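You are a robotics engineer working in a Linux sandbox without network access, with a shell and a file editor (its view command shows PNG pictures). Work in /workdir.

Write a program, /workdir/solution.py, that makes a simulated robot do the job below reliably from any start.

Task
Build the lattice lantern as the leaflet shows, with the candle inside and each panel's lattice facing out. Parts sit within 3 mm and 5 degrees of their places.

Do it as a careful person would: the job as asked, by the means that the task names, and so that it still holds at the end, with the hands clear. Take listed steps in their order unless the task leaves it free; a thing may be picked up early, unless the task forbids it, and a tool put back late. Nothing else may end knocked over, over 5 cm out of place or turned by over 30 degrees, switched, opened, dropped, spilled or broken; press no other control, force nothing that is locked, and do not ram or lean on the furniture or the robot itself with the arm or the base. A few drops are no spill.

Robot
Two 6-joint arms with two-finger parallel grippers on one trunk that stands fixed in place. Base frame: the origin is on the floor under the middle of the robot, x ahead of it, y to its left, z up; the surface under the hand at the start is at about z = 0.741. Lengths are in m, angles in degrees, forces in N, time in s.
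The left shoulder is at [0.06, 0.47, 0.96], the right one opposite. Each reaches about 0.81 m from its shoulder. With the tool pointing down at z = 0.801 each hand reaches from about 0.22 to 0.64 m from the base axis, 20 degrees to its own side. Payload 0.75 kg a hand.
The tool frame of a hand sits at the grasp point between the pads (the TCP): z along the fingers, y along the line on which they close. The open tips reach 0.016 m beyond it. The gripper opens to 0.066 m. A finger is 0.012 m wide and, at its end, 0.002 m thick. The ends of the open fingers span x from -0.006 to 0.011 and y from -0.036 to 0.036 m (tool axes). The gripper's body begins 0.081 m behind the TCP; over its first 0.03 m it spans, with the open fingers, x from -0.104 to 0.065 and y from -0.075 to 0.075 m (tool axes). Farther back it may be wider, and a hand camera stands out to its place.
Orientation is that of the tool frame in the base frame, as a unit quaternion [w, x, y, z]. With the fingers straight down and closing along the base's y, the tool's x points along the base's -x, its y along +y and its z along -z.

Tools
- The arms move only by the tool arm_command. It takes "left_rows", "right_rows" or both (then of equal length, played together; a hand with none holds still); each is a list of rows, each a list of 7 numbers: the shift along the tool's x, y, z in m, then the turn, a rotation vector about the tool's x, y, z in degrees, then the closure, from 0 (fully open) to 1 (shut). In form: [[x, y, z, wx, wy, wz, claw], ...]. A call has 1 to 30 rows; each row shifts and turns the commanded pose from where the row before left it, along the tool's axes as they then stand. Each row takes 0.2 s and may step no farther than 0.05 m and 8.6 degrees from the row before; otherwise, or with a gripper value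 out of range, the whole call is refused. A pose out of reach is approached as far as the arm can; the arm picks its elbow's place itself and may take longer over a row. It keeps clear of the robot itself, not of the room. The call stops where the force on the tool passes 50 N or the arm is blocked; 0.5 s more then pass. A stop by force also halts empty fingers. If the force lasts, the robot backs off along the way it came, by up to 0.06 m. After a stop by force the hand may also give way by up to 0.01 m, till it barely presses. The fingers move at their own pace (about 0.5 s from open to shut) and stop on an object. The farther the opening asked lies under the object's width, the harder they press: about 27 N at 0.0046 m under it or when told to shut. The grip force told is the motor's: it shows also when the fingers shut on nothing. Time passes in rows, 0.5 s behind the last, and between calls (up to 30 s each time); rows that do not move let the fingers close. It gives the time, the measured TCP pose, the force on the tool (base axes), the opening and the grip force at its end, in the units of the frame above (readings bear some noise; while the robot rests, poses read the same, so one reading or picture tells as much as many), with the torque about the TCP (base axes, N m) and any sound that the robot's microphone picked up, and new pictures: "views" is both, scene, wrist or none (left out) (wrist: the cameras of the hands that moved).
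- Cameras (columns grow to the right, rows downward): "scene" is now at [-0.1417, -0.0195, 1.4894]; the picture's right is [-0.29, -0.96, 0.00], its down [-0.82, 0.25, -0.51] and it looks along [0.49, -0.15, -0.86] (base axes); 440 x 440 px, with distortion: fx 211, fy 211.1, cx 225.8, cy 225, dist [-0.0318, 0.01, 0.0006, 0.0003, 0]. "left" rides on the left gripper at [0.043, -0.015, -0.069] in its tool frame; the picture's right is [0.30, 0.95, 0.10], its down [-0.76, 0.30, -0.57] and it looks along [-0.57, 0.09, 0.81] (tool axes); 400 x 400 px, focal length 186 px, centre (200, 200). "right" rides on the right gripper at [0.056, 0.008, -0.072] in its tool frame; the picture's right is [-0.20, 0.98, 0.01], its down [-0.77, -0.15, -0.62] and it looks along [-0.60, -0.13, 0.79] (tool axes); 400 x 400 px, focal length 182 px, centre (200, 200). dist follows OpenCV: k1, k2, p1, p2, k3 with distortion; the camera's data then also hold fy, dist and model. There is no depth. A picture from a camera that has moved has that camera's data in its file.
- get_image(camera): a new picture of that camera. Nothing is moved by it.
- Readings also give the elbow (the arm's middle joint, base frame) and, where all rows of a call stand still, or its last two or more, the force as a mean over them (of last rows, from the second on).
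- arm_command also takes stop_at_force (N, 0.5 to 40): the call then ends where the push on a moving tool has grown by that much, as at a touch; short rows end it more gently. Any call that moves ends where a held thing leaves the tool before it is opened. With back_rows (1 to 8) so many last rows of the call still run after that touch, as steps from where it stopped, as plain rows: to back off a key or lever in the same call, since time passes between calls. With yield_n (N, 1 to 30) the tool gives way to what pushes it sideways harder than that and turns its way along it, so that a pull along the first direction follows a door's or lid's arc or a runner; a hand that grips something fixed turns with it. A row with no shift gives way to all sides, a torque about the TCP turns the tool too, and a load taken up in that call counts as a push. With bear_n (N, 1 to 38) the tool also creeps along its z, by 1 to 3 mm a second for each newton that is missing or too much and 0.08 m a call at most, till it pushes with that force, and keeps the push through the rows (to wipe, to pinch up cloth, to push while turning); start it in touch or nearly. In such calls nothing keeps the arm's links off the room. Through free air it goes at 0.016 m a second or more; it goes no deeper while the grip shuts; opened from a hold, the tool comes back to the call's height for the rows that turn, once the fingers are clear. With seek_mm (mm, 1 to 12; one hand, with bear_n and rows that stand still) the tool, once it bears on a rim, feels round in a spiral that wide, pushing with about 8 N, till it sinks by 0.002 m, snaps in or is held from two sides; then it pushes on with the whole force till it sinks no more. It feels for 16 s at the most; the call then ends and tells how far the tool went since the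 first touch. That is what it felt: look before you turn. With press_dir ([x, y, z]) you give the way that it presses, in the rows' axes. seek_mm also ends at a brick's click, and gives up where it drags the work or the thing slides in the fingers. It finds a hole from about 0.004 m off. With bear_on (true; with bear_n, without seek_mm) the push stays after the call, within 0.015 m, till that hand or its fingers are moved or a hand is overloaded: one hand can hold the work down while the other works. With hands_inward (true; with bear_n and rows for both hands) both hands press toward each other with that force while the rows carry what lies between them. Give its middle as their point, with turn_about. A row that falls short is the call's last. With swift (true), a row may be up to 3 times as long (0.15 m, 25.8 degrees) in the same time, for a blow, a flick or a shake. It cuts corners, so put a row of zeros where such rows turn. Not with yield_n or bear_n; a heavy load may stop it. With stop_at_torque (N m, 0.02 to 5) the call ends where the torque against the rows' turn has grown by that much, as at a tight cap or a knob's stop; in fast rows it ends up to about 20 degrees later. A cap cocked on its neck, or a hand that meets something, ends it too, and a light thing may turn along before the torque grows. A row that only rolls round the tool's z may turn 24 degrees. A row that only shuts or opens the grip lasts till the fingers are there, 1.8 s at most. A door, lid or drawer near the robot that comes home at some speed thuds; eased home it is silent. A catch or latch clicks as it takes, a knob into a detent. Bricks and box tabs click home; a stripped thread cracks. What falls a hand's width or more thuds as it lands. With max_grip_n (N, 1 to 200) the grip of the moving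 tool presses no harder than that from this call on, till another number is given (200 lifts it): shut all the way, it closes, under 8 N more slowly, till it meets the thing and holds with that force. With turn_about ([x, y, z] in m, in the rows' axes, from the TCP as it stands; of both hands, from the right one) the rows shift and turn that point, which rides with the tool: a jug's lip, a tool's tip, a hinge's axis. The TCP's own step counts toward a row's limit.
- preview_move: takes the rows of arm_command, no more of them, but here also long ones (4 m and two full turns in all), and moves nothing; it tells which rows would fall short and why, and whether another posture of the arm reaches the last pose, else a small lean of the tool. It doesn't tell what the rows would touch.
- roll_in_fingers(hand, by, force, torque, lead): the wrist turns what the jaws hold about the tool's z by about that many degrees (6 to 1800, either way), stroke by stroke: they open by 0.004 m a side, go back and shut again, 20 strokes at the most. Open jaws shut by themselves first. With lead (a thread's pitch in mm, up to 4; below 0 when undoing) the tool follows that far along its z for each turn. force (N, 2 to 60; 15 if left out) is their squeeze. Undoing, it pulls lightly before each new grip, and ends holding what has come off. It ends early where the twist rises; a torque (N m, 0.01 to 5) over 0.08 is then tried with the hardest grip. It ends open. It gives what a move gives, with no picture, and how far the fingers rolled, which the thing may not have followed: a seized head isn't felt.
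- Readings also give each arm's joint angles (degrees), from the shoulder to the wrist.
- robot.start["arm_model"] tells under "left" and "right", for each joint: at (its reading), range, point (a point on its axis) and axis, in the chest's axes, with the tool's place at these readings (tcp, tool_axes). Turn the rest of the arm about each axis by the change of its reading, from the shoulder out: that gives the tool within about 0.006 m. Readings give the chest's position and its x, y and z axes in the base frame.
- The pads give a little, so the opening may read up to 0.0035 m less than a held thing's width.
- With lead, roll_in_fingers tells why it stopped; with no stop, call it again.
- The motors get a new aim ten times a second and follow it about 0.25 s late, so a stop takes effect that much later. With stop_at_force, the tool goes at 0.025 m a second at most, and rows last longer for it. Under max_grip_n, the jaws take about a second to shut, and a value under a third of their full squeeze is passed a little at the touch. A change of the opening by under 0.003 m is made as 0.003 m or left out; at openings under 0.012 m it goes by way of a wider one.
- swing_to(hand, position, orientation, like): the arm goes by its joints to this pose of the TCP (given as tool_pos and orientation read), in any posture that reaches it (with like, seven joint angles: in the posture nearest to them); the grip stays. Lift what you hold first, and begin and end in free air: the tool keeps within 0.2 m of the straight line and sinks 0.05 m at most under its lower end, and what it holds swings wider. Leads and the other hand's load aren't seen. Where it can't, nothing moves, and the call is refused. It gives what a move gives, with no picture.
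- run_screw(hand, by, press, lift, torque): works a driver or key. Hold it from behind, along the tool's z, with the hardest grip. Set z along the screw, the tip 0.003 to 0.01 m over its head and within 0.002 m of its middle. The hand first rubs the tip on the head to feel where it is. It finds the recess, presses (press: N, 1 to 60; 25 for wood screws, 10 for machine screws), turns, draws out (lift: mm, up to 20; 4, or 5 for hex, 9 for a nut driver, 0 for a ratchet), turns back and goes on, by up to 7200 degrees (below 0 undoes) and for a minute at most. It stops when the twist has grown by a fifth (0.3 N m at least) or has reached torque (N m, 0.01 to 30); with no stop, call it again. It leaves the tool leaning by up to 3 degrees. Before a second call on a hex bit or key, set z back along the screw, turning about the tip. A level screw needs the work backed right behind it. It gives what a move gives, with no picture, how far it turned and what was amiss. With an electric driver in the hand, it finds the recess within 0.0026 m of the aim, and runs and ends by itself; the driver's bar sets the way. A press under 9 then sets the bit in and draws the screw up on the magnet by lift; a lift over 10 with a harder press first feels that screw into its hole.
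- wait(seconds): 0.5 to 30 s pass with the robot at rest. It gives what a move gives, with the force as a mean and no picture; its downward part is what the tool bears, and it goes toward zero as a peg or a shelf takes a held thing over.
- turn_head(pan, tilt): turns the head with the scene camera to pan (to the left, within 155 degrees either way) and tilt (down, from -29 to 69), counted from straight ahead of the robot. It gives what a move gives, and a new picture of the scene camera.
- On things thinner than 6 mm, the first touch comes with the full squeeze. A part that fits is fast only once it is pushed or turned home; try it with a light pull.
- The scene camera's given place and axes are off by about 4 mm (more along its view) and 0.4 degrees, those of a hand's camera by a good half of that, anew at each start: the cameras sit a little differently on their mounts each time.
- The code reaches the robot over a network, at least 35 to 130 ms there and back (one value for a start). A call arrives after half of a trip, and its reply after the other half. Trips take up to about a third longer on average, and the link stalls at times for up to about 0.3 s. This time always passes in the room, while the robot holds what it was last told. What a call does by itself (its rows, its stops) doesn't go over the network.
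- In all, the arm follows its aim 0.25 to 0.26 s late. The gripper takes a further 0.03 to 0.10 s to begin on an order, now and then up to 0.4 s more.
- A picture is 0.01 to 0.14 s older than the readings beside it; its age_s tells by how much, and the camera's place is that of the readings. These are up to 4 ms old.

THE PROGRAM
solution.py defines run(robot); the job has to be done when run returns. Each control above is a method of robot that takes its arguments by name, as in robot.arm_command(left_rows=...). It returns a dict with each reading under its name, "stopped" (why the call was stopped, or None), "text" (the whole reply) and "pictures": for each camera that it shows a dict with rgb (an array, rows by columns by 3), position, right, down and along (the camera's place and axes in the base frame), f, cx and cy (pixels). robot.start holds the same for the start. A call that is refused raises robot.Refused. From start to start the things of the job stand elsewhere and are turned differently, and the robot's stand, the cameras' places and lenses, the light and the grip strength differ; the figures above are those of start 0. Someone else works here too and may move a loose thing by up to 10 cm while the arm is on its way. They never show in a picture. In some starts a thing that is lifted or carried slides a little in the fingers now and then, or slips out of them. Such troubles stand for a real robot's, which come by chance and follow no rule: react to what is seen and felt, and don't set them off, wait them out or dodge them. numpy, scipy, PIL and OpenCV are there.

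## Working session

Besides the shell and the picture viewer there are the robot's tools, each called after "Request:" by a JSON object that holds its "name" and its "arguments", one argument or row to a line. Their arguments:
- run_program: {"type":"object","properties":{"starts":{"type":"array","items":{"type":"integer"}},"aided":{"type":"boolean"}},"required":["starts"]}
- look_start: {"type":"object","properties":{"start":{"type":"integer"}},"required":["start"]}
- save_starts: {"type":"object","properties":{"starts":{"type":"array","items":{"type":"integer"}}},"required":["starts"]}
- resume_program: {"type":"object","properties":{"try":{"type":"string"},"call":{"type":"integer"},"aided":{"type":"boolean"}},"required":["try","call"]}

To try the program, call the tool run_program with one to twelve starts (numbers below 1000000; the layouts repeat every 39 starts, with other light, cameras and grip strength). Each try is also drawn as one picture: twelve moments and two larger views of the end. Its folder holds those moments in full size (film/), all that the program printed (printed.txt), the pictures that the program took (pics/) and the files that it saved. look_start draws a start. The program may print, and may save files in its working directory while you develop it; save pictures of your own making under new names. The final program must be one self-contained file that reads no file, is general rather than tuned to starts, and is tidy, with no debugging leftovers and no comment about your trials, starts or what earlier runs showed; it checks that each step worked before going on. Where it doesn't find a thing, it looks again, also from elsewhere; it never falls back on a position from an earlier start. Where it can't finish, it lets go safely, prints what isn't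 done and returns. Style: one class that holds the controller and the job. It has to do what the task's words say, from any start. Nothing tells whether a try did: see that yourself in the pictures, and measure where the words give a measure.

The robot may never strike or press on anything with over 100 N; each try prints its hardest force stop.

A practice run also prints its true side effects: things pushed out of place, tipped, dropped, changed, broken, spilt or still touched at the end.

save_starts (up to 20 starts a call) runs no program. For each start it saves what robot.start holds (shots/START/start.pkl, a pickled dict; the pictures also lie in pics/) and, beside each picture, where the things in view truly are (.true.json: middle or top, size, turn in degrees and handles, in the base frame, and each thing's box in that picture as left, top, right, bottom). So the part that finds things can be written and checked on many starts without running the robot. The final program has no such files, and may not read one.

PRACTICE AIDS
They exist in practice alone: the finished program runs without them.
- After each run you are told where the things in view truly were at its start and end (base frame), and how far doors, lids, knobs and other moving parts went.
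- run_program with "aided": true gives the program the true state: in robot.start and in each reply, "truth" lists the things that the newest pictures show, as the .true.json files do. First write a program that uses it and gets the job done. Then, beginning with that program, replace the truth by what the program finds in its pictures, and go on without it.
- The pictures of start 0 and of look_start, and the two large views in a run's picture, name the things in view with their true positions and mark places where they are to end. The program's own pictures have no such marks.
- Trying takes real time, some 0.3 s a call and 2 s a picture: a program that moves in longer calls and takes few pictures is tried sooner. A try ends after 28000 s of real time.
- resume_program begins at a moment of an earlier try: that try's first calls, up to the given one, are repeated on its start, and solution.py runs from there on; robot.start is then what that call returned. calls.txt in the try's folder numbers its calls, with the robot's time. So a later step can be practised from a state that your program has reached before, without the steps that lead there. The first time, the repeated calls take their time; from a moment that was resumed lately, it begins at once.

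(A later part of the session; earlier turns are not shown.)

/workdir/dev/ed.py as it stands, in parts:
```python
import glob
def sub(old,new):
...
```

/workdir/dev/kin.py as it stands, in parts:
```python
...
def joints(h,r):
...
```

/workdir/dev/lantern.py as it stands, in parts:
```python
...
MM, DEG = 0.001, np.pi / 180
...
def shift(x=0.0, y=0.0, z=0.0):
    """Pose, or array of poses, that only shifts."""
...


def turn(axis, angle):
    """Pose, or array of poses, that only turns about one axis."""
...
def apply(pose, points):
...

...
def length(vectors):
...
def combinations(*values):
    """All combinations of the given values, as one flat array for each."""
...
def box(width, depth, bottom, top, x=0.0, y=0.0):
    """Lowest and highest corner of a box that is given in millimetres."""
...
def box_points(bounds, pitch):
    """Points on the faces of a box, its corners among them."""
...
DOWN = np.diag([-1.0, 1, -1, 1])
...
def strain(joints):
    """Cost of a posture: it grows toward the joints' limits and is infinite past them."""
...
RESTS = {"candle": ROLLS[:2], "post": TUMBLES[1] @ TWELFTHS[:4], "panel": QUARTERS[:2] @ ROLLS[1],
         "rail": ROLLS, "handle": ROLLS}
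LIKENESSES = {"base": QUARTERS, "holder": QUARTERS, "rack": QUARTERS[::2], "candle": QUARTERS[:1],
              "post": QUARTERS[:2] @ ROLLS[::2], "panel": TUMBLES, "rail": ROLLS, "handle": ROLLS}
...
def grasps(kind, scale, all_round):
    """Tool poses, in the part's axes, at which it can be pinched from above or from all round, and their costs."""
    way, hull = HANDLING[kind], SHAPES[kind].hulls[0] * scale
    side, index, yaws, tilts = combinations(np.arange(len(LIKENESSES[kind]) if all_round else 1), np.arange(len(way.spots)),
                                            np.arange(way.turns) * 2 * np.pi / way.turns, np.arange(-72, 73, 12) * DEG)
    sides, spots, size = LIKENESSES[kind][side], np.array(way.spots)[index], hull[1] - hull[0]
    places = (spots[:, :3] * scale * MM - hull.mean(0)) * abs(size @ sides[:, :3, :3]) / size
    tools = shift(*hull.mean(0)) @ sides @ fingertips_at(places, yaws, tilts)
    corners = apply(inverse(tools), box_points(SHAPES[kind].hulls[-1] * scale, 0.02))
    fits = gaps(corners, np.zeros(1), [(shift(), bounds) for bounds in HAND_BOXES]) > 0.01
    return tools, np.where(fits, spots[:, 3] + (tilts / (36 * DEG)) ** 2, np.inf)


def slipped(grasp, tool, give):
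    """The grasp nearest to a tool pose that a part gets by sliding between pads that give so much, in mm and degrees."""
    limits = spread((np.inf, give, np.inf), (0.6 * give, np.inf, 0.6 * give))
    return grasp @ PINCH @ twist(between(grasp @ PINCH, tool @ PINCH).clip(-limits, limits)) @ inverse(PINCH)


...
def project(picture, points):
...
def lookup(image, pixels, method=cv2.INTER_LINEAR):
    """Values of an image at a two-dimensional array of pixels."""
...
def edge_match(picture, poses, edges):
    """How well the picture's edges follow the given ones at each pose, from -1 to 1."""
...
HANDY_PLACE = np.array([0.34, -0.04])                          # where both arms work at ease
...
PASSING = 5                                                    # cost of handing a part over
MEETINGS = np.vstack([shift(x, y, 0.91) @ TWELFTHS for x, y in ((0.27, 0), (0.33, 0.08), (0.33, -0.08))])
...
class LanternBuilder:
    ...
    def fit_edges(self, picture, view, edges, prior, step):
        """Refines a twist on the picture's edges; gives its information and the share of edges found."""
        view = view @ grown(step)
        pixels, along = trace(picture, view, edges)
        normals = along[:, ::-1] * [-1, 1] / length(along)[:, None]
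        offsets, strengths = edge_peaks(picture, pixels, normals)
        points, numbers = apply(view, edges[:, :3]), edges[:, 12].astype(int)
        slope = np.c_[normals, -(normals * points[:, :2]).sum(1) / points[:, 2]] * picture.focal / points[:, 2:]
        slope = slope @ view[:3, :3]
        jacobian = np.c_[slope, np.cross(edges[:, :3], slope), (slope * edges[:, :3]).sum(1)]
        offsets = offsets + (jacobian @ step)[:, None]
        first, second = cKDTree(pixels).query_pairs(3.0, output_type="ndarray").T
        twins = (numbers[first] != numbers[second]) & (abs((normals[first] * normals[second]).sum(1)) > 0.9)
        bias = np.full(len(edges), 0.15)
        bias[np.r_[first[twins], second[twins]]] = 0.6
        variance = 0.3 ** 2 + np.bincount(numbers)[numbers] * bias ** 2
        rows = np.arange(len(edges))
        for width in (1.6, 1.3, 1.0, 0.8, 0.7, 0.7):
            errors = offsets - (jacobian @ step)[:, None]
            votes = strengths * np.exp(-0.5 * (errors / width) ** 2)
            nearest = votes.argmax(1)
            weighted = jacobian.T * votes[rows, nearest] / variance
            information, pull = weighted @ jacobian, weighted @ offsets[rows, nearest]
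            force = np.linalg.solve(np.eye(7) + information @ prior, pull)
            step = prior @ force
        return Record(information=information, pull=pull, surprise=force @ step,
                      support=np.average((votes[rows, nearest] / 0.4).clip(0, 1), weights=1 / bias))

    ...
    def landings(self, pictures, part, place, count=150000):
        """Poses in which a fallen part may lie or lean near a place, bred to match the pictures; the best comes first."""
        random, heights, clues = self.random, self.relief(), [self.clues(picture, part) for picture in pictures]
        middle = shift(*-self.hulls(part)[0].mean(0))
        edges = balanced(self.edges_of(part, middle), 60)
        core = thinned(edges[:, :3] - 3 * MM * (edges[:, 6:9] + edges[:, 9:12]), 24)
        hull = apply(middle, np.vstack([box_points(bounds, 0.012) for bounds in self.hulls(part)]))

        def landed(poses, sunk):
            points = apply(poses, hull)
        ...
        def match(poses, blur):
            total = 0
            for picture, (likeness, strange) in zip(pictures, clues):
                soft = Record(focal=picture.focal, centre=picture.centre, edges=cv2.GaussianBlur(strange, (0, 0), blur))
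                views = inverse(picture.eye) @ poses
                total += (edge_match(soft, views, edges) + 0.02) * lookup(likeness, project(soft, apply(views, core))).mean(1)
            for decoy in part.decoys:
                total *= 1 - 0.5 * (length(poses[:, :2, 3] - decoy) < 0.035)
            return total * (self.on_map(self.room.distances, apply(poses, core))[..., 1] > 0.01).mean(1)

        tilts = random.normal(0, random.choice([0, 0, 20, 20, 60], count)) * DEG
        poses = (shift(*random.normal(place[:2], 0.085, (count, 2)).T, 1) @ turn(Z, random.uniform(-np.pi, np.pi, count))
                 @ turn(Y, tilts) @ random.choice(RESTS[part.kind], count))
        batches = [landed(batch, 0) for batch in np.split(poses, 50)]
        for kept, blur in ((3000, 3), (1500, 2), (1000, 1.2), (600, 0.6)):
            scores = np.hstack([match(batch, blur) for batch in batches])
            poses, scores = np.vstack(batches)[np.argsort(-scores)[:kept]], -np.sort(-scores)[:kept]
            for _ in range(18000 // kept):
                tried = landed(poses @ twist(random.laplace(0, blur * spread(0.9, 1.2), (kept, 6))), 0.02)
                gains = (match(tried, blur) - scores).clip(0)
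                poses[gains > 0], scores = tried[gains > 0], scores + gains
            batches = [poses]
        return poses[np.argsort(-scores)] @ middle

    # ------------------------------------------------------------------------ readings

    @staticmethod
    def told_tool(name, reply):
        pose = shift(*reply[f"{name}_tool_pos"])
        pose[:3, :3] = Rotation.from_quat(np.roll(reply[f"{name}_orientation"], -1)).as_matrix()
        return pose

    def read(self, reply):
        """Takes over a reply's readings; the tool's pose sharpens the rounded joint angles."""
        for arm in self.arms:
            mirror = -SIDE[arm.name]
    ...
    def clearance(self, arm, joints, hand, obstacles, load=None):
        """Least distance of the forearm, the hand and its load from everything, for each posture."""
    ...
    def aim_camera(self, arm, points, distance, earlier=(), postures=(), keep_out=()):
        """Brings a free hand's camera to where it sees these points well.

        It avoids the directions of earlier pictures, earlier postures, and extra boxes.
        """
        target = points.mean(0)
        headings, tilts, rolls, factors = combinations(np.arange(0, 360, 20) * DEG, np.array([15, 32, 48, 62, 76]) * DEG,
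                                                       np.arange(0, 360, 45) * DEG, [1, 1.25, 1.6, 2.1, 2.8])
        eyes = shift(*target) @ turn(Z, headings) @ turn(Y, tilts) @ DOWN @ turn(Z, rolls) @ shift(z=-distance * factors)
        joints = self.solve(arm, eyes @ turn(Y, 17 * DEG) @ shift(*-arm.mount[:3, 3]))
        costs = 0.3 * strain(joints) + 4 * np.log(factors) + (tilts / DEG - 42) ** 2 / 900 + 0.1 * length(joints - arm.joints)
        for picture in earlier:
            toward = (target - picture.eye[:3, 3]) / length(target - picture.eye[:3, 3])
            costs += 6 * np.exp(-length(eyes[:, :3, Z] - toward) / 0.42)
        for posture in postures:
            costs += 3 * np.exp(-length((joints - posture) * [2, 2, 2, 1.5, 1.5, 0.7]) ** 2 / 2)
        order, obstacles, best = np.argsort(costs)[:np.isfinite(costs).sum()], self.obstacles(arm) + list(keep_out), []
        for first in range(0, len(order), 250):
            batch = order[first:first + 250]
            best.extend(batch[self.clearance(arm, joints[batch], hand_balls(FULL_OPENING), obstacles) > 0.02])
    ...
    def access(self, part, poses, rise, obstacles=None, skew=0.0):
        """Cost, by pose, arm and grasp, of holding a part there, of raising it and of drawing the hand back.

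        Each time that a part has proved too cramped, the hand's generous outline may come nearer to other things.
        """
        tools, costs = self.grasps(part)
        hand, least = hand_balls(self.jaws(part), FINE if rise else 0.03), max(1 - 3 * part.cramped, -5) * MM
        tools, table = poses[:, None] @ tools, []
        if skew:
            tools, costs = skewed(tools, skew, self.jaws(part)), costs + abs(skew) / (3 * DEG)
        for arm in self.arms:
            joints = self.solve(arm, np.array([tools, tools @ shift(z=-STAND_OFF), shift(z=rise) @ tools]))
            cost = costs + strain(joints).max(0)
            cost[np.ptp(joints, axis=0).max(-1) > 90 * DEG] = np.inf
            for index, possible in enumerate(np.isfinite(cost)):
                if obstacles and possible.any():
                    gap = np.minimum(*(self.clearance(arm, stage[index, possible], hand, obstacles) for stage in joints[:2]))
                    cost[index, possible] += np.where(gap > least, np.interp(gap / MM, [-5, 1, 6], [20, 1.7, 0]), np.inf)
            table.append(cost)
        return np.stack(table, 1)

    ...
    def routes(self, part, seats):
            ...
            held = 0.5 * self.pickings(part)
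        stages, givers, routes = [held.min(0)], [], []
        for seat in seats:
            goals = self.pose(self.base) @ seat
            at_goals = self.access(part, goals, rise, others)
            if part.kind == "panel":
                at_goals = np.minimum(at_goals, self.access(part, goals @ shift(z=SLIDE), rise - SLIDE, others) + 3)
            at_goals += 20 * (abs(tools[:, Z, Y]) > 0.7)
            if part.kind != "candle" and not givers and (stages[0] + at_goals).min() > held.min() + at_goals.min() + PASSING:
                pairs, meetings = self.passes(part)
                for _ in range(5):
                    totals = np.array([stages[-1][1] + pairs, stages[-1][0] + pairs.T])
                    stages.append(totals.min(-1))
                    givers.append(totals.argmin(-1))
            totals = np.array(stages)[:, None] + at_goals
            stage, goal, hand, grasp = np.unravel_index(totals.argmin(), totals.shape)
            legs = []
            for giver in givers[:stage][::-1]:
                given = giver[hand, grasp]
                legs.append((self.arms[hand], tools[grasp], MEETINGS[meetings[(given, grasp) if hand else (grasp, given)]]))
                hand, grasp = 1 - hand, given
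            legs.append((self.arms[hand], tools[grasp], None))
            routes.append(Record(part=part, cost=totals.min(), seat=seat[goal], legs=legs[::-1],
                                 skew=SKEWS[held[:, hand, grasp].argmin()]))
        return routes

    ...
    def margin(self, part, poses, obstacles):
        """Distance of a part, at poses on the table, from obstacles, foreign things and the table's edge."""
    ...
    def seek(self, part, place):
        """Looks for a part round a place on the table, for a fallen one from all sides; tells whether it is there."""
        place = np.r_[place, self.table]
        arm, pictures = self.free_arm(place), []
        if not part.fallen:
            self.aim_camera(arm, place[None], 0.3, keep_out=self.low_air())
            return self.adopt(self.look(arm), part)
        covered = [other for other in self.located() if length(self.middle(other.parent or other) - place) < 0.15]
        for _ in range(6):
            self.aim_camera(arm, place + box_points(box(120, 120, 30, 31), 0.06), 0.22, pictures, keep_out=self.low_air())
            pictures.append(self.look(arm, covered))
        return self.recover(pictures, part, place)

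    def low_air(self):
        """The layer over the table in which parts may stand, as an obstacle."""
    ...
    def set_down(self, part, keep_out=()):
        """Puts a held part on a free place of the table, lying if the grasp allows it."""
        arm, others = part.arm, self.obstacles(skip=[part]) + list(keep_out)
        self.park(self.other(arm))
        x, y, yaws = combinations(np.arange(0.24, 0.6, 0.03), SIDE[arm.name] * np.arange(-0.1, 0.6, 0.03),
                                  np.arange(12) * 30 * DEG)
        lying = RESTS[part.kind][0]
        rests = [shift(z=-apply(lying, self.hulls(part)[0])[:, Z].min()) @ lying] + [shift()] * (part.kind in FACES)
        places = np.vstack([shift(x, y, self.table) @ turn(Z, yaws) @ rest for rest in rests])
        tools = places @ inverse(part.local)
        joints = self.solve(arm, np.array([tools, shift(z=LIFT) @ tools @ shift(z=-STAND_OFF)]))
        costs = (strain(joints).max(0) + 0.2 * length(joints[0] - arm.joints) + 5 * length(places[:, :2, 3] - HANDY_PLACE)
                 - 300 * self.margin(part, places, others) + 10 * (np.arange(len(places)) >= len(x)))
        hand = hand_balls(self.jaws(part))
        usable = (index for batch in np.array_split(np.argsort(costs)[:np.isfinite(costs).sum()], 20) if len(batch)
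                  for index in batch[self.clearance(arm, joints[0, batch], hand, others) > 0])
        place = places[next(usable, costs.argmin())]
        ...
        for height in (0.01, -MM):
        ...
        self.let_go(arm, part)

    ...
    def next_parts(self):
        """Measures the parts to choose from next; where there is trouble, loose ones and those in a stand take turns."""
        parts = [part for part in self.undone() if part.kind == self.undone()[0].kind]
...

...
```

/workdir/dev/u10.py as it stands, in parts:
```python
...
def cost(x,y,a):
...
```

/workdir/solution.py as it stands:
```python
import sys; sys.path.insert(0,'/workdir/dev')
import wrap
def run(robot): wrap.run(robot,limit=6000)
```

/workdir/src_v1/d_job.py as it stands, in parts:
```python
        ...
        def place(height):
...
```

```bash
cd /workdir/dev; cat > e22.py <<'E'
from ed import *
for name in 'tool solve is_read shape fit_edges arm_boxes parked attempt'.split():
    sub('    def %s(self, '%name,'    @staticmethod\n    def %s('%name)
sub('''            nearest = votes.argmax(1)
            weighted = jacobian.T * votes[rows, nearest] / variance
            information, pull = weighted @ jacobian, weighted @ offsets[rows, nearest]
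''','''            chosen = rows, votes.argmax(1)
            weighted = jacobian.T * votes[chosen] / variance
            information, pull = weighted @ jacobian, weighted @ offsets[chosen]
''')
sub("(votes[rows, nearest] / 0.4)","(votes[chosen] / 0.4)")
sub('''    side, index, yaws, tilts = combinations(np.arange(len(LIKENESSES[kind]) if all_round else 1), np.arange(len(way.spots)),
                                            np.arange(way.turns) * 2 * np.pi / way.turns, np.arange(-72, 73, 12) * DEG)
''','''    side, index, yaws, tilts = combinations(range(len(LIKENESSES[kind]) if all_round else 1), range(len(way.spots)),
                                            np.arange(way.turns) * 2 * np.pi / way.turns, np.arange(-72, 73, 12) * DEG)
''')
sub("by sliding between pads that give so much, in mm and degrees.","by sliding between pads that give so many mm.")
sub("Poses in which a fallen part may lie or lean near a place, bred to match the pictures; the best comes first.","Poses in which a fallen part may lie or lean near a place, bred to match the pictures, the best first.")
sub('''                total += (edge_match(soft, views, edges) + 0.02) * lookup(likeness, project(soft, apply(views, core))).mean(1)
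''','''                coloured = lookup(likeness, project(soft, apply(views, core))).mean(1)
                total += (edge_match(soft, views, edges) + 0.02) * coloured
''')
sub('''        poses = (shift(*random.normal(place[:2], 0.085, (count, 2)).T, 1) @ turn(Z, random.uniform(-np.pi, np.pi, count))
                 @ turn(Y, tilts) @ random.choice(RESTS[part.kind], count))
''','''        spots, yaws = random.normal(place[:2], 0.085, (count, 2)), random.uniform(-np.pi, np.pi, count)
        poses = shift(*spots.T, 1) @ turn(Z, yaws) @ turn(Y, tilts) @ random.choice(RESTS[part.kind], count)
''')
sub('''        headings, tilts, rolls, factors = combinations(np.arange(0, 360, 20) * DEG, np.array([15, 32, 48, 62, 76]) * DEG,
                                                       np.arange(0, 360, 45) * DEG, [1, 1.25, 1.6, 2.1, 2.8])
        eyes = shift(*target) @ turn(Z, headings) @ turn(Y, tilts) @ DOWN @ turn(Z, rolls) @ shift(z=-distance * factors)
''','''        yaws, tilts, rolls, factors = combinations(np.arange(0, 360, 20) * DEG, np.array([15, 32, 48, 62, 76]) * DEG,
                                                   np.arange(0, 360, 45) * DEG, [1, 1.25, 1.6, 2.1, 2.8])
        eyes = shift(*target) @ turn(Z, yaws) @ turn(Y, tilts) @ DOWN @ turn(Z, rolls) @ shift(z=-distance * factors)
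''')
sub('''        costs = 0.3 * strain(joints) + 4 * np.log(factors) + (tilts / DEG - 42) ** 2 / 900 + 0.1 * length(joints - arm.joints)
''','''        costs = (0.3 * strain(joints) + 0.1 * length(joints - arm.joints)
                 + 4 * np.log(factors) + (tilts / DEG - 42) ** 2 / 900)
''')
sub('''            for index, possible in enumerate(np.isfinite(cost)):
                if obstacles and possible.any():
                    gap = np.minimum(*(self.clearance(arm, stage[index, possible], hand, obstacles) for stage in joints[:2]))
                    cost[index, possible] += np.where(gap > least, np.interp(gap / MM, [-5, 1, 6], [20, 1.7, 0]), np.inf)
''','''            for row, usable in enumerate(np.isfinite(cost)):
                if obstacles and usable.any():
                    gap = np.minimum(*(self.clearance(arm, end, hand, obstacles) for end in joints[:2, row, usable]))
                    cost[row, usable] += np.where(gap > least, np.interp(gap / MM, [-5, 1, 6], [20, 1.7, 0]), np.inf)
''')
sub('''            if part.kind != "candle" and not givers and (stages[0] + at_goals).min() > held.min() + at_goals.min() + PASSING:
''','''            worth_passing = (stages[0] + at_goals).min() > held.min() + at_goals.min() + PASSING
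            if worth_passing and part.kind != "candle" and not givers:
''')
sub('''                legs.append((self.arms[hand], tools[grasp], MEETINGS[meetings[(given, grasp) if hand else (grasp, given)]]))
''','''                meeting = meetings[given, grasp] if hand else meetings[grasp, given]
                legs.append((self.arms[hand], tools[grasp], MEETINGS[meeting]))
''')
sub('''        for _ in range(6):
            self.aim_camera(arm, place + box_points(box(120, 120, 30, 31), 0.06), 0.22, pictures, keep_out=self.low_air())
''','''        patch = place + box_points(box(120, 120, 30, 31), 0.06)
        for _ in range(6):
            self.aim_camera(arm, patch, 0.22, pictures, keep_out=self.low_air())
''')
sub('''        costs = (strain(joints).max(0) + 0.2 * length(joints[0] - arm.joints) + 5 * length(places[:, :2, 3] - HANDY_PLACE)
                 - 300 * self.margin(part, places, others) + 10 * (np.arange(len(places)) >= len(x)))
''','''        standing = np.arange(len(places)) >= len(x)
        costs = (strain(joints).max(0) + 0.2 * length(joints[0] - arm.joints) + 10 * standing
                 + 5 * length(places[:, :2, 3] - HANDY_PLACE) - 300 * self.margin(part, places, others))
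''')
sub("Measures the parts to choose from next; where there is trouble, loose ones and those in a stand take turns.","Measures the parts to choose from next; after a trouble, loose ones and those in a stand take turns.")
E
python e22.py; python lint.py; timeout 280 python fake.py 7; cp lantern.py ../solution.py
```

```text
func run
func __init__
long detect 47
undefined {'trouble'}
1994 lines; 0 over 120; max 120
300 32.210553665
```

Request:
{"name": "run_program", "arguments": {
  "starts": [78,79,80,81,82,83,84,85,86,88,89,126]
}}

```text
start 78: the program ran to its end; ended at 1344 s after 590 calls; force stops 0; side effects: none; picture: runs/036_start78/film.png
truly, at the start (base frame, m): lantern base middle [0.407, -0.061, 0.752], turned -4.0 degrees; grooved post middle [0.49, 0.116, 0.823], turned -67.0 degrees; grooved post middle [0.554, 0.143, 0.823], turned 24.0 degrees; grooved post middle [0.518, 0.052, 0.823], turned -157.0 degrees; grooved post middle [0.581, 0.079, 0.823], turned -144.0 degrees; lattice panel middle [0.309, -0.271, 0.805], turned 99.0 degrees; lattice panel middle [0.364, -0.262, 0.805], turned 99.0 degrees; lattice panel middle [0.419, -0.254, 0.805], turned 99.0 degrees; lattice panel middle [0.473, -0.246, 0.805], turned 99.0 degrees; battery candle middle [0.291, -0.082, 0.76], turned 70.0 degrees; top rail middle [0.541, -0.522, 0.748], turned -4.0 degrees; top rail middle [0.638, -0.128, 0.748], turned -85.0 degrees; dark handle bar middle [0.351, 0.134, 0.752], turned 107.0 degrees; panel holder middle [0.391, -0.258, 0.755], turned -81.0 degrees; post holder middle [0.536, 0.098, 0.755], turned -67.0 degrees
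truly, at the end (base frame, m): lantern base middle [0.412, -0.063, 0.752], turned -2.0 degrees; grooved post middle [0.363, -0.009, 0.817], turned -92.0 degrees; grooved post middle [0.359, -0.112, 0.817], turned -2.0 degrees; grooved post middle [0.462, -0.116, 0.817], turned 88.0 degrees; grooved post middle [0.466, -0.013, 0.817], turned 178.0 degrees; lattice panel middle [0.414, -0.011, 0.816], turned 178.0 degrees; lattice panel middle [0.463, -0.065, 0.816], turned 88.0 degrees; lattice panel middle [0.361, -0.061, 0.816], turned -92.0 degrees; lattice panel middle [0.41, -0.115, 0.816], turned -2.0 degrees; battery candle middle [0.412, -0.062, 0.776], turned 20.0 degrees; top rail middle [0.41, -0.114, 0.878], turned 178.0 degrees; top rail middle [0.414, -0.011, 0.878], turned 178.0 degrees; dark handle bar middle [0.413, -0.063, 0.886], turned -92.0 degrees; panel holder middle [0.39, -0.258, 0.755], turned -81.0 degrees; candleholder middle [0.34, -0.658, 0.763], turned -61.0 degrees; candleholder middle [0.446, -0.682, 0.763], turned -114.0 degrees
truly, parts that move: display tray left ear turns from 90 (shut) to 0 (open) degrees: -0 at the start, -0 to -0 on the way, -0 at the end; display tray left wall turns from 90 (shut) to 0 (open) degrees: -0 at the start, -0 to -0 on the way, -0 at the end
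Trouble: rail 1 is not where it was
Trouble: rail 2 sat askew in the fingers

start 79: the program ran to its end; ended at 1442 s after 616 calls; force stops 0; side effects: none; picture: runs/036_start79/film.png
truly, at the start (base frame, m): lantern base middle [0.49, 0.023, 0.745], turned 81.0 degrees; grooved post middle [0.493, 0.272, 0.816], turned -80.0 degrees; grooved post middle [0.561, 0.267, 0.816], turned -4.0 degrees; grooved post middle [0.489, 0.204, 0.816], turned 73.0 degrees; grooved post middle [0.557, 0.199, 0.816], turned 73.0 degrees; lattice panel middle [0.332, -0.24, 0.798], turned -99.0 degrees; lattice panel middle [0.386, -0.249, 0.797], turned 81.0 degrees; lattice panel middle [0.44, -0.257, 0.797], turned -98.0 degrees; lattice panel middle [0.494, -0.265, 0.797], turned 81.0 degrees; battery candle middle [0.298, 0.223, 0.753], turned 114.0 degrees; top rail middle [0.516, -0.141, 0.741], turned -179.0 degrees; top rail middle [0.364, 0.298, 0.741], turned -37.0 degrees; dark handle bar middle [0.368, 0.137, 0.745], turned 96.0 degrees; panel holder middle [0.413, -0.253, 0.748], turned -99.0 degrees; post holder middle [0.525, 0.236, 0.748], turned -94.0 degrees; leaflet middle [0.734, -0.066, 0.876], turned -95.0 degrees
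truly, at the end (base frame, m): lantern base middle [0.351, -0.054, 0.745], turned 97.0 degrees; grooved post middle [0.396, 0.002, 0.81], turned -173.0 degrees; grooved post middle [0.307, -0.111, 0.81], turned 6.0 degrees; grooved post middle [0.295, -0.01, 0.81], turned -83.0 degrees; grooved post middle [0.408, -0.099, 0.81], turned 97.0 degrees; lattice panel middle [0.346, -0.004, 0.809], turned -173.0 degrees; lattice panel middle [0.402, -0.048, 0.809], turned 97.0 degrees; lattice panel middle [0.358, -0.105, 0.809], turned 7.0 degrees; lattice panel middle [0.301, -0.06, 0.809], turned -83.0 degrees; top rail middle [0.402, -0.049, 0.87], turned -83.0 degrees; top rail middle [0.301, -0.061, 0.87], turned 97.0 degrees; dark handle bar middle [0.351, -0.055, 0.878], turned 7.0 degrees; candleholder middle [0.381, -0.587, 0.758], turned -55.0 degrees; panel holder middle [0.412, -0.253, 0.748], turned -99.0 degrees; candleholder middle [0.527, -0.543, 0.76], turned -158.0 degrees; post holder middle [0.524, 0.237, 0.748], turned -95.0 degrees

start 80: the program ran to its end; ended at 1409 s after 621 calls; force stops 0; side effects: none; picture: runs/036_start80/film.png
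truly, at the start (base frame, m): lantern base middle [0.439, 0.037, 0.755], turned 111.0 degrees; grooved post middle [0.533, 0.254, 0.832], turned -91.0 degrees; grooved post middle [0.607, 0.269, 0.832], turned 12.0 degrees; grooved post middle [0.549, 0.18, 0.832], turned 179.0 degrees; grooved post middle [0.622, 0.196, 0.832], turned -77.0 degrees; lattice panel middle [0.378, -0.18, 0.812], turned 91.0 degrees; lattice panel middle [0.438, -0.179, 0.812], turned 91.0 degrees; lattice panel middle [0.497, -0.178, 0.812], turned 91.0 degrees; lattice panel middle [0.557, -0.177, 0.812], turned 91.0 degrees; battery candle middle [0.297, -0.172, 0.763], turned -155.0 degrees; top rail middle [0.524, -0.308, 0.75], turned 14.0 degrees; top rail middle [0.452, 0.292, 0.75], turned 54.0 degrees; dark handle bar middle [0.34, 0.335, 0.755], turned -105.0 degrees; panel holder middle [0.468, -0.179, 0.758], turned -89.0 degrees; post holder middle [0.578, 0.225, 0.758], turned -78.0 degrees
truly, at the end (base frame, m): lantern base middle [0.384, 0.0, 0.755], turned 97.0 degrees; grooved post middle [0.322, 0.048, 0.825], turned -83.0 degrees; grooved post middle [0.336, -0.062, 0.825], turned 7.0 degrees; grooved post middle [0.446, -0.048, 0.825], turned 97.0 degrees; grooved post middle [0.432, 0.062, 0.825], turned -173.0 degrees; lattice panel middle [0.376, 0.055, 0.825], turned -173.0 degrees; lattice panel middle [0.328, -0.007, 0.825], turned -83.0 degrees; lattice panel middle [0.439, 0.006, 0.825], turned 97.0 degrees; lattice panel middle [0.391, -0.055, 0.825], turned 7.0 degrees; top rail middle [0.439, 0.007, 0.892], turned -83.0 degrees; top rail middle [0.329, -0.007, 0.892], turned 97.0 degrees; dark handle bar middle [0.384, 0.0, 0.9], turned 7.0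 degrees; candleholder middle [0.393, -0.471, 0.766], turned -88.0 degrees; candleholder middle [0.545, -0.52, 0.772], turned -135.0 degrees; display tray left wall middle [0.394, -0.632, 0.744], turned to -0.0 degrees (shut 90.0, open 0.0); panel holder middle [0.468, -0.179, 0.758], turned -89.0 degrees
truly, parts that move: display tray left wall turns from 90 (shut) to 0 (open) degrees: -0 at the start, -0 to -0 on the way, -0 at the end; display tray left ear turns from 90 (shut) to 0 (open) degrees: -0 at the start, -0 to -0 on the way, -0 at the end
Trouble: panel 1 does not run in its grooves

start 81: the program ran to its end; ended at 1746 s after 746 calls; force stops 0; side effects: none; picture: runs/036_start81/film.png
truly, at the start (base frame, m): lantern base middle [0.438, -0.021, 0.756], turned 116.0 degrees; grooved post middle [0.423, 0.297, 0.828], turned -82.0 degrees; grooved post middle [0.493, 0.291, 0.828], turned 99.0 degrees; grooved post middle [0.417, 0.227, 0.828], turned 73.0 degrees; grooved post middle [0.487, 0.222, 0.828], turned 79.0 degrees; lattice panel middle [0.361, -0.246, 0.81], turned 103.0 degrees; lattice panel middle [0.416, -0.234, 0.81], turned 103.0 degrees; lattice panel middle [0.47, -0.222, 0.81], turned 103.0 degrees; lattice panel middle [0.525, -0.21, 0.81], turned 103.0 degrees; battery candle middle [0.488, 0.127, 0.764], turned 10.0 degrees; top rail middle [0.322, 0.31, 0.752], turned -144.0 degrees; top rail middle [0.637, 0.298, 0.752], turned -151.0 degrees; dark handle bar middle [0.589, -0.267, 0.756], turned -96.0 degrees; panel holder middle [0.443, -0.228, 0.759], turned -77.0 degrees; post holder middle [0.455, 0.259, 0.759], turned -94.0 degrees
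truly, at the end (base frame, m): lantern base middle [0.339, -0.026, 0.756], turned 95.0 degrees; grooved post middle [0.386, 0.03, 0.822], turned -175.0 degrees; grooved post middle [0.282, 0.021, 0.822], turned -85.0 degrees; grooved post middle [0.291, -0.083, 0.822], turned 5.0 degrees; grooved post middle [0.395, -0.073, 0.822], turned 95.0 degrees; lattice panel middle [0.39, -0.022, 0.822], turned 95.0 degrees; lattice panel middle [0.333, 0.025, 0.822], turned -174.0 degrees; lattice panel middle [0.287, -0.032, 0.822], turned -85.0 degrees; lattice panel middle [0.343, -0.078, 0.822], turned 5.0 degrees; top rail middle [0.287, -0.031, 0.884], turned -85.0 degrees; top rail middle [0.39, -0.022, 0.884], turned 95.0 degrees; dark handle bar middle [0.338, -0.026, 0.892], turned -175.0 degrees; candleholder middle [0.393, -0.507, 0.774], turned -82.0 degrees; post holder middle [0.455, 0.259, 0.759], turned -94.0 degrees; panel holder middle [0.442, -0.228, 0.759], turned -78.0 degrees; candleholder middle [0.549, -0.524, 0.77], turned -144.0 degrees
truly, parts that move: display tray left wall turns from 90 (shut) to 0 (open) degrees: -0 at the start, -0 to -0 on the way, -0 at the end; display tray left ear turns from 90 (shut) to 0 (open) degrees: -0 at the start, -0 to -0 on the way, -0 at the end
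Trouble: handle 1 cannot be made out
Trouble: handle 1 cannot be made out

start 82: the program ran to its end; ended at 1345 s after 620 calls; force stops 0; side effects: none; picture: runs/036_start82/film.png
truly, at the start (base frame, m): lantern base middle [0.448, 0.095, 0.744], turned -11.0 degrees; grooved post middle [0.357, 0.308, 0.814], turned -16.0 degrees; grooved post middle [0.421, 0.287, 0.814], turned -12.0 degrees; grooved post middle [0.336, 0.244, 0.814], turned 78.0 degrees; grooved post middle [0.4, 0.223, 0.814], turned 58.0 degrees; lattice panel middle [0.339, -0.163, 0.796], turned 95.0 degrees; lattice panel middle [0.392, -0.158, 0.796], turned 95.0 degrees; lattice panel middle [0.446, -0.154, 0.796], turned 95.0 degrees; lattice panel middle [0.5, -0.149, 0.796], turned 95.0 degrees; battery candle middle [0.277, -0.149, 0.752], turned 75.0 degrees; top rail middle [0.508, 0.347, 0.74], turned 110.0 degrees; top rail middle [0.388, -0.318, 0.74], turned -157.0 degrees; dark handle bar middle [0.248, 0.035, 0.744], turned -88.0 degrees; post holder middle [0.379, 0.265, 0.747], turned -108.0 degrees; panel holder middle [0.419, -0.156, 0.747], turned -85.0 degrees
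truly, at the end (base frame, m): lantern base middle [0.374, 0.017, 0.744], turned 17.0 degrees; grooved post middle [0.312, 0.05, 0.808], turned -73.0 degrees; grooved post middle [0.407, 0.08, 0.808], turned -163.0 degrees; grooved post middle [0.341, -0.045, 0.808], turned 17.0 degrees; grooved post middle [0.437, -0.015, 0.808], turned 107.0 degrees; lattice panel middle [0.422, 0.032, 0.807], turned 107.0 degrees; lattice panel middle [0.36, 0.066, 0.807], turned -163.0 degrees; lattice panel middle [0.327, 0.003, 0.807], turned -73.0 degrees; lattice panel middle [0.389, -0.03, 0.807], turned 17.0 degrees; top rail middle [0.36, 0.065, 0.868], turned 17.0 degrees; top rail middle [0.389, -0.031, 0.868], turned 17.0 degrees; dark handle bar middle [0.374, 0.017, 0.875], turned -73.0 degrees; candleholder middle [0.391, -0.428, 0.762], turned 14.0 degrees; candleholder middle [0.286, -0.526, 0.755], turned -110.0 degrees; post holder middle [0.378, 0.266, 0.747], turned -109.0 degrees; display tray left ear middle [0.374, -0.596, 0.735], turned to -0.0 degrees (shut 90.0, open 0.0)
truly, parts that move: display tray left ear turns from 90 (shut) to 0 (open) degrees: -0 at the start, -0 to -0 on the way, -0 at the end

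start 83: the program ran to its end; ended at 1681 s after 723 calls; force stops 0; side effects: none; picture: runs/036_start83/film.png
truly, at the start (base frame, m): lantern base middle [0.553, 0.119, 0.757], turned 7.0 degrees; grooved post middle [0.436, 0.361, 0.829], turned -19.0 degrees; grooved post middle [0.497, 0.325, 0.829], turned -32.0 degrees; grooved post middle [0.4, 0.301, 0.829], turned -44.0 degrees; grooved post middle [0.461, 0.265, 0.829], turned 163.0 degrees; lattice panel middle [0.482, -0.064, 0.811], turned 97.0 degrees; lattice panel middle [0.538, -0.058, 0.811], turned 97.0 degrees; lattice panel middle [0.594, -0.051, 0.811], turned 97.0 degrees; lattice panel middle [0.65, -0.045, 0.811], turned 97.0 degrees; battery candle middle [0.409, 0.011, 0.765], turned -5.0 degrees; top rail middle [0.591, 0.353, 0.753], turned -77.0 degrees; top rail middle [0.317, -0.206, 0.753], turned 107.0 degrees; dark handle bar middle [0.382, 0.087, 0.757], turned -20.0 degrees; post holder middle [0.448, 0.313, 0.76], turned -121.0 degrees; panel holder middle [0.566, -0.055, 0.76], turned -83.0 degrees
truly, at the end (base frame, m): lantern base middle [0.334, -0.011, 0.757], turned 5.0 degrees; grooved post middle [0.287, -0.068, 0.823], turned 6.0 degrees; grooved post middle [0.277, 0.036, 0.823], turned -84.0 degrees; grooved post middle [0.391, -0.058, 0.823], turned 96.0 degrees; grooved post middle [0.381, 0.046, 0.823], turned -174.0 degrees; lattice panel middle [0.33, 0.041, 0.823], turned -174.0 degrees; lattice panel middle [0.282, -0.015, 0.823], turned -85.0 degrees; lattice panel middle [0.34, -0.063, 0.823], turned 6.0 degrees; lattice panel middle [0.386, -0.005, 0.823], turned 96.0 degrees; battery candle middle [0.335, -0.012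, 0.782], turned 9.0 degrees; top rail middle [0.386, -0.006, 0.886], turned -84.0 degrees; top rail middle [0.282, -0.015, 0.886], turned 96.0 degrees; dark handle bar middle [0.334, -0.011, 0.894], turned 5.0 degrees; candleholder middle [0.432, -0.533, 0.772], turned -15.0 degrees; post holder middle [0.445, 0.314, 0.76], turned -119.0 degrees; candleholder middle [0.558, -0.535, 0.769], turned -142.0 degrees
truly, parts that move: display tray left wall turns from 90 (shut) to 0 (open) degrees: -0 at the start, -0 to -0 on the way, -0 at the end
Trouble: base 1 is not where it was

start 84: the program ran to its end; ended at 1402 s after 645 calls; force stops 0; side effects: none; picture: runs/036_start84/film.png
truly, at the start (base frame, m): lantern base middle [0.458, 0.054, 0.758], turned -73.0 degrees; grooved post middle [0.467, 0.309, 0.83], turned 74.0 degrees; grooved post middle [0.534, 0.291, 0.83], turned -16.0 degrees; grooved post middle [0.448, 0.242, 0.83], turned -92.0 degrees; grooved post middle [0.515, 0.223, 0.83], turned -92.0 degrees; lattice panel middle [0.419, -0.139, 0.811], turned 74.0 degrees; lattice panel middle [0.473, -0.154, 0.811], turned 74.0 degrees; lattice panel middle [0.527, -0.17, 0.811], turned 74.0 degrees; lattice panel middle [0.58, -0.185, 0.811], turned 74.0 degrees; battery candle middle [0.3, -0.039, 0.766], turned 69.0 degrees; top rail middle [0.469, -0.287, 0.754], turned 8.0 degrees; top rail middle [0.322, 0.308, 0.754], turned -95.0 degrees; dark handle bar middle [0.386, 0.279, 0.758], turned -86.0 degrees; post holder middle [0.491, 0.266, 0.761], turned -106.0 degrees; panel holder middle [0.5, -0.162, 0.761], turned -106.0 degrees
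truly, at the end (base frame, m): lantern base middle [0.356, -0.004, 0.758], turned -73.0 degrees; grooved post middle [0.421, -0.039, 0.824], turned 107.0 degrees; grooved post middle [0.391, 0.06, 0.824], turned -163.0 degrees; grooved post middle [0.322, -0.069, 0.824], turned 17.0 degrees; grooved post middle [0.292, 0.03, 0.824], turned -73.0 degrees; lattice panel middle [0.341, 0.045, 0.823], turned -163.0 degrees; lattice panel middle [0.307, -0.02, 0.823], turned -73.0 degrees; lattice panel middle [0.371, -0.054, 0.823], turned 17.0 degrees; lattice panel middle [0.406, 0.01, 0.823], turned 107.0 degrees; battery candle middle [0.357, -0.004, 0.783], turned 79.0 degrees; top rail middle [0.307, -0.019, 0.886], turned -73.0 degrees; top rail middle [0.406, 0.01, 0.886], turned 107.0 degrees; dark handle bar middle [0.356, -0.005, 0.894], turned 17.0 degrees; candleholder middle [0.363, -0.502, 0.77], turned -68.0 degrees; candleholder middle [0.498, -0.425, 0.77], turned -94.0 degrees; display tray left wall middle [0.451, -0.574, 0.749], turned to -0.0 degrees (shut 90.0, open 0.0)
truly, parts that move: display tray left wall turns from 90 (shut) to 0 (open) degrees: -0 at the start, -0 to -0 on the way, -0 at the end; display tray left ear turns from 90 (shut) to 0 (open) degrees: -0 at the start, -0 to -0 on the way, -0 at the end

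start 85: the program ran to its end; ended at 2095 s after 905 calls; force stops 0; side effects: none; picture: runs/036_start85/film.png
truly, at the start (base frame, m): lantern base middle [0.398, 0.089, 0.743], turned -160.0 degrees; grooved post middle [0.423, 0.325, 0.815], turned -23.0 degrees; grooved post middle [0.493, 0.314, 0.815], turned -176.0 degrees; grooved post middle [0.412, 0.256, 0.815], turned 171.0 degrees; grooved post middle [0.481, 0.244, 0.815], turned -99.0 degrees; lattice panel middle [0.353, -0.157, 0.797], turned 107.0 degrees; lattice panel middle [0.407, -0.14, 0.797], turned 107.0 degrees; lattice panel middle [0.461, -0.124, 0.797], turned 107.0 degrees; lattice panel middle [0.514, -0.107, 0.797], turned 107.0 degrees; battery candle middle [0.548, 0.075, 0.751], turned 42.0 degrees; top rail middle [0.308, 0.37, 0.739], turned -94.0 degrees; top rail middle [0.373, -0.345, 0.739], turned 67.0 degrees; dark handle bar middle [0.421, 0.402, 0.743], turned 179.0 degrees; post holder middle [0.452, 0.285, 0.746], turned -99.0 degrees; panel holder middle [0.434, -0.132, 0.746], turned -73.0 degrees; leaflet middle [0.716, 0.074, 0.87], turned -86.0 degrees
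truly, at the end (base frame, m): lantern base middle [0.341, -0.009, 0.743], turned -159.0 degrees; grooved post middle [0.311, -0.077, 0.809], turned 21.0 degrees; grooved post middle [0.273, 0.021, 0.809], turned -69.0 degrees; grooved post middle [0.408, -0.04, 0.809], turned 111.0 degrees; grooved post middle [0.371, 0.058, 0.809], turned -159.0 degrees; lattice panel middle [0.389, 0.009, 0.809], turned 111.0 degrees; lattice panel middle [0.322, 0.039, 0.809], turned -159.0 degrees; lattice panel middle [0.292, -0.027, 0.809], turned -69.0 degrees; lattice panel middle [0.359, -0.058, 0.809], turned 21.0 degrees; battery candle middle [0.34, -0.01, 0.768], turned -47.0 degrees; top rail middle [0.389, 0.009, 0.871], turned 111.0 degrees; top rail middle [0.292, -0.028, 0.871], turned -69.0 degrees; dark handle bar middle [0.341, -0.009, 0.879], turned 21.0 degrees; candleholder middle [0.319, -0.512, 0.757], turned -85.0 degrees; candleholder middle [0.422, -0.514, 0.757], turned -120.0 degrees; post holder middle [0.452, 0.285, 0.746], turned -99.0 degrees
truly, parts that move: display tray left wall turns from 90 (shut) to 0 (open) degrees: -0 at the start, -0 to -0 on the way, -0 at the end; display tray left ear turns from 90 (shut) to 0 (open) degrees: -0 at the start, -0 to -0 on the way, -0 at the end
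Trouble: panel 1 does not run in its grooves
Trouble: panel 4 does not run in its grooves
Trouble: panel 4 cannot be brought to a seat
Trouble: panel 4 cannot be brought to a seat
Trouble: panel 4 cannot be brought to a seat
Trouble: panel 4 lies where it cannot be taken
Trouble: panel 4 cannot be brought to a seat
Trouble: panel 4 lies where it cannot be taken
Trouble: panel 4 cannot be brought to a seat
Trouble: panel 4 lies where it cannot be taken
Trouble: panel 4 cannot be brought to a seat
Trouble: panel 4 lies where it cannot be taken
Trouble: panel 4 cannot be brought to a seat
Trouble: panel 4 lies where it cannot be taken
Trouble: panel 4 cannot be brought to a seat
Trouble: panel 4 lies where it cannot be taken
Trouble: panel 4 cannot be brought to a seat
Trouble: panel 4 is not where it was
Trouble: the right arm finds no free way

start 86: the program ran to its end; ended at 1493 s after 654 calls; force stops 0; side effects: none; picture: runs/036_start86/film.png
truly, at the start (base frame, m): lantern base middle [0.451, 0.052, 0.748], turned 143.0 degrees; grooved post middle [0.498, 0.237, 0.815], turned -11.0 degrees; grooved post middle [0.564, 0.236, 0.815], turned 167.0 degrees; grooved post middle [0.497, 0.171, 0.815], turned -78.0 degrees; grooved post middle [0.563, 0.171, 0.815], turned 103.0 degrees; lattice panel middle [0.332, -0.102, 0.798], turned 79.0 degrees; lattice panel middle [0.383, -0.113, 0.798], turned 79.0 degrees; lattice panel middle [0.435, -0.123, 0.798], turned 79.0 degrees; lattice panel middle [0.486, -0.133, 0.798], turned 79.0 degrees; battery candle middle [0.304, 0.09, 0.755], turned -67.0 degrees; top rail middle [0.46, -0.271, 0.744], turned -5.0 degrees; top rail middle [0.405, 0.375, 0.744], turned 102.0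 degrees; dark handle bar middle [0.32, 0.297, 0.748], turned 83.0 degrees; panel holder middle [0.409, -0.118, 0.751], turned -101.0 degrees; post holder middle [0.53, 0.204, 0.751], turned -91.0 degrees; candleholder middle [0.31, -0.441, 0.763], turned -133.0 degrees
truly, at the end (base frame, m): lantern base middle [0.457, 0.043, 0.748], turned 141.0 degrees; grooved post middle [0.449, 0.112, 0.81], turned -129.0 degrees; grooved post middle [0.526, 0.051, 0.81], turned 142.0 degrees; grooved post middle [0.388, 0.036, 0.81], turned -39.0 degrees; grooved post middle [0.465, -0.025, 0.81], turned 51.0 degrees; lattice panel middle [0.488, 0.081, 0.809], turned 142.0 degrees; lattice panel middle [0.419, 0.073, 0.809], turned -128.0 degrees; lattice panel middle [0.427, 0.005, 0.809], turned -38.0 degrees; lattice panel middle [0.495, 0.013, 0.809], turned 51.0 degrees; top rail middle [0.495, 0.013, 0.868], turned -129.0 degrees; top rail middle [0.419, 0.074, 0.868], turned -129.0 degrees; dark handle bar middle [0.457, 0.043, 0.875], turned -39.0 degrees; candleholder middle [0.31, -0.441, 0.763], turned -133.0 degrees; candleholder middle [0.432, -0.532, 0.762], turned -111.0 degrees; display tray left wall middle [0.379, -0.597, 0.739], turned to -0.0 degrees (shut 90.0, open 0.0); display tray left ear middle [0.493, -0.598, 0.739], turned to -0.0 degrees (shut 90.0, open 0.0)
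truly, parts that move: display tray left wall turns from 90 (shut) to 0 (open) degrees: -0 at the start, -0 to -0 on the way, -0 at the end; display tray left ear turns from 90 (shut) to 0 (open) degrees: -0 at the start, -0 to -0 on the way, -0 at the end

start 88: the program ran to its end; ended at 1482 s after 646 calls; force stops 0; side effects: none; picture: runs/036_start88/film.png
truly, at the start (base frame, m): lantern base middle [0.469, -0.063, 0.748], turned 126.0 degrees; grooved post middle [0.46, 0.199, 0.816], turned 87.0 degrees; grooved post middle [0.526, 0.195, 0.816], turned -105.0 degrees; grooved post middle [0.457, 0.133, 0.816], turned -170.0 degrees; grooved post middle [0.523, 0.129, 0.816], turned 73.0 degrees; lattice panel middle [0.345, -0.258, 0.798], turned 102.0 degrees; lattice panel middle [0.396, -0.248, 0.798], turned 102.0 degrees; lattice panel middle [0.448, -0.237, 0.798], turned 102.0 degrees; lattice panel middle [0.5, -0.226, 0.798], turned 102.0 degrees; battery candle middle [0.319, -0.02, 0.755], turned 129.0 degrees; top rail middle [0.5, -0.375, 0.744], turned -9.0 degrees; top rail middle [0.335, 0.189, 0.744], turned -96.0 degrees; dark handle bar middle [0.283, 0.109, 0.748], turned -74.0 degrees; panel holder middle [0.422, -0.242, 0.751], turned -78.0 degrees; post holder middle [0.491, 0.164, 0.751], turned -93.0 degrees
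truly, at the end (base frame, m): lantern base middle [0.352, -0.068, 0.748], turned 126.0 degrees; grooved post middle [0.42, -0.079, 0.81], turned 126.0 degrees; grooved post middle [0.283, -0.057, 0.81], turned -54.0 degrees; grooved post middle [0.363, 0.001, 0.81], turned -144.0 degrees; grooved post middle [0.341, -0.136, 0.81], turned 36.0 degrees; lattice panel middle [0.392, -0.039, 0.81], turned 126.0 degrees; lattice panel middle [0.323, -0.028, 0.81], turned -144.0 degrees; lattice panel middle [0.312, -0.097, 0.81], turned -54.0 degrees; lattice panel middle [0.381, -0.107, 0.81], turned 36.0 degrees; battery candle middle [0.352, -0.068, 0.771], turned -178.0 degrees; top rail middle [0.381, -0.108, 0.869], turned 36.0 degrees; top rail middle [0.323, -0.028, 0.869], turned 36.0 degrees; dark handle bar middle [0.352, -0.068, 0.876], turned 126.0 degrees; candleholder middle [0.33, -0.586, 0.761], turned -67.0 degrees; panel holder middle [0.421, -0.242, 0.751], turned -78.0 degrees; candleholder middle [0.498, -0.619, 0.764], turned 9.0 degrees
truly, parts that move: display tray left ear turns from 90 (shut) to 0 (open) degrees: -0 at the start, -0 to -0 on the way, -0 at the end

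start 89: the program ran to its end; ended at 1613 s after 688 calls; force stops 0; side effects: none; picture: runs/036_start89/film.png
truly, at the start (base frame, m): lantern base middle [0.432, -0.124, 0.746], turned 87.0 degrees; grooved post middle [0.468, 0.187, 0.814], turned 3.0 degrees; grooved post middle [0.532, 0.201, 0.814], turned 8.0 degrees; grooved post middle [0.481, 0.123, 0.814], turned -156.0 degrees; grooved post middle [0.546, 0.137, 0.814], turned -1.0 degrees; lattice panel middle [0.304, -0.306, 0.797], turned 90.0 degrees; lattice panel middle [0.356, -0.306, 0.797], turned 90.0 degrees; lattice panel middle [0.409, -0.306, 0.797], turned 90.0 degrees; lattice panel middle [0.461, -0.306, 0.797], turned 90.0 degrees; battery candle middle [0.563, -0.058, 0.754], turned -120.0 degrees; top rail middle [0.325, 0.11, 0.743], turned -165.0 degrees; top rail middle [0.434, -0.478, 0.743], turned 62.0 degrees; dark handle bar middle [0.43, 0.283, 0.746], turned -6.0 degrees; post holder middle [0.507, 0.162, 0.749], turned -78.0 degrees; panel holder middle [0.382, -0.306, 0.749], turned -90.0 degrees
truly, at the end (base frame, m): lantern base middle [0.352, -0.06, 0.746], turned 99.0 degrees; grooved post middle [0.392, -0.005, 0.808], turned -171.0 degrees; grooved post middle [0.296, -0.02, 0.808], turned -81.0 degrees; grooved post middle [0.408, -0.101, 0.808], turned 99.0 degrees; grooved post middle [0.312, -0.117, 0.808], turned 9.0 degrees; lattice panel middle [0.344, -0.012, 0.808], turned -171.0 degrees; lattice panel middle [0.4, -0.053, 0.808], turned 99.0 degrees; lattice panel middle [0.359, -0.109, 0.808], turned 9.0 degrees; lattice panel middle [0.304, -0.069, 0.808], turned -81.0 degrees; battery candle middle [0.353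, -0.061, 0.77], turned 165.0 degrees; top rail middle [0.344, -0.013, 0.867], turned 9.0 degrees; top rail middle [0.36, -0.109, 0.867], turned 9.0 degrees; dark handle bar middle [0.352, -0.061, 0.874], turned 99.0 degrees; panel holder middle [0.382, -0.306, 0.749], turned -90.0 degrees; candleholder middle [0.38, -0.628, 0.757], turned -103.0 degrees; candleholder middle [0.488, -0.602, 0.764], turned -147.0 degrees
truly, parts that move: display tray left wall turns from 90 (shut) to 0 (open) degrees: -0 at the start, -0 to -0 on the way, -0 at the end
Trouble: post 2 has left its place
Trouble: post 3 has left its place

start 126: the program ran to its end; ended at 1592 s after 694 calls; force stops 0; side effects: none; picture: runs/036_start126/film.png
truly, at the start (base frame, m): lantern base middle [0.514, 0.143, 0.752], turned -85.0 degrees; grooved post middle [0.487, 0.352, 0.824], turned 94.0 degrees; grooved post middle [0.556, 0.357, 0.824], turned -88.0 degrees; grooved post middle [0.493, 0.283, 0.824], turned -78.0 degrees; grooved post middle [0.562, 0.288, 0.824], turned 18.0 degrees; lattice panel middle [0.404, -0.14, 0.805], turned 96.0 degrees; lattice panel middle [0.459, -0.134, 0.805], turned -85.0 degrees; lattice panel middle [0.514, -0.129, 0.805], turned 96.0 degrees; lattice panel middle [0.57, -0.124, 0.805], turned 96.0 degrees; battery candle middle [0.346, 0.195, 0.76], turned 162.0 degrees; top rail middle [0.319, 0.311, 0.748], turned -63.0 degrees; top rail middle [0.345, 0.043, 0.748], turned -116.0 degrees; dark handle bar middle [0.557, -0.031, 0.752], turned -8.0 degrees; panel holder middle [0.487, -0.132, 0.755], turned -84.0 degrees; post holder middle [0.525, 0.32, 0.755], turned -86.0 degrees; leaflet middle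 [0.778, 0.189, 0.866], turned -91.0 degrees
truly, at the end (base frame, m): lantern base middle [0.371, 0.006, 0.752], turned -86.0 degrees; grooved post middle [0.427, -0.041, 0.818], turned 94.0 degrees; grooved post middle [0.316, 0.054, 0.818], turned -86.0 degrees; grooved post middle [0.419, 0.061, 0.818], turned -176.0 degrees; grooved post middle [0.324, -0.049, 0.818], turned 4.0 degrees; lattice panel middle [0.321, 0.002, 0.817], turned -86.0 degrees; lattice panel middle [0.368, 0.057, 0.817], turned -175.0 degrees; lattice panel middle [0.376, -0.045, 0.817], turned 4.0 degrees; lattice panel middle [0.423, 0.009, 0.817], turned 94.0 degrees; top rail middle [0.423, 0.01, 0.879], turned 94.0 degrees; top rail middle [0.32, 0.002, 0.879], turned 94.0 degrees; dark handle bar middle [0.372, 0.006, 0.887], turned -176.0 degrees; candleholder middle [0.476, -0.505, 0.763], turned -50.0 degrees; post holder middle [0.522, 0.32, 0.755], turned -85.0 degrees; display tray left wall middle [0.499, -0.568, 0.743], turned to -0.0 degrees (shut 90.0, open 0.0); candleholder middle [0.584, -0.479, 0.763], turned -103.0 degrees
truly, parts that move: display tray left wall turns from 90 (shut) to 0 (open) degrees: -0 at the start, -0 to -0 on the way, -0 at the end
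```

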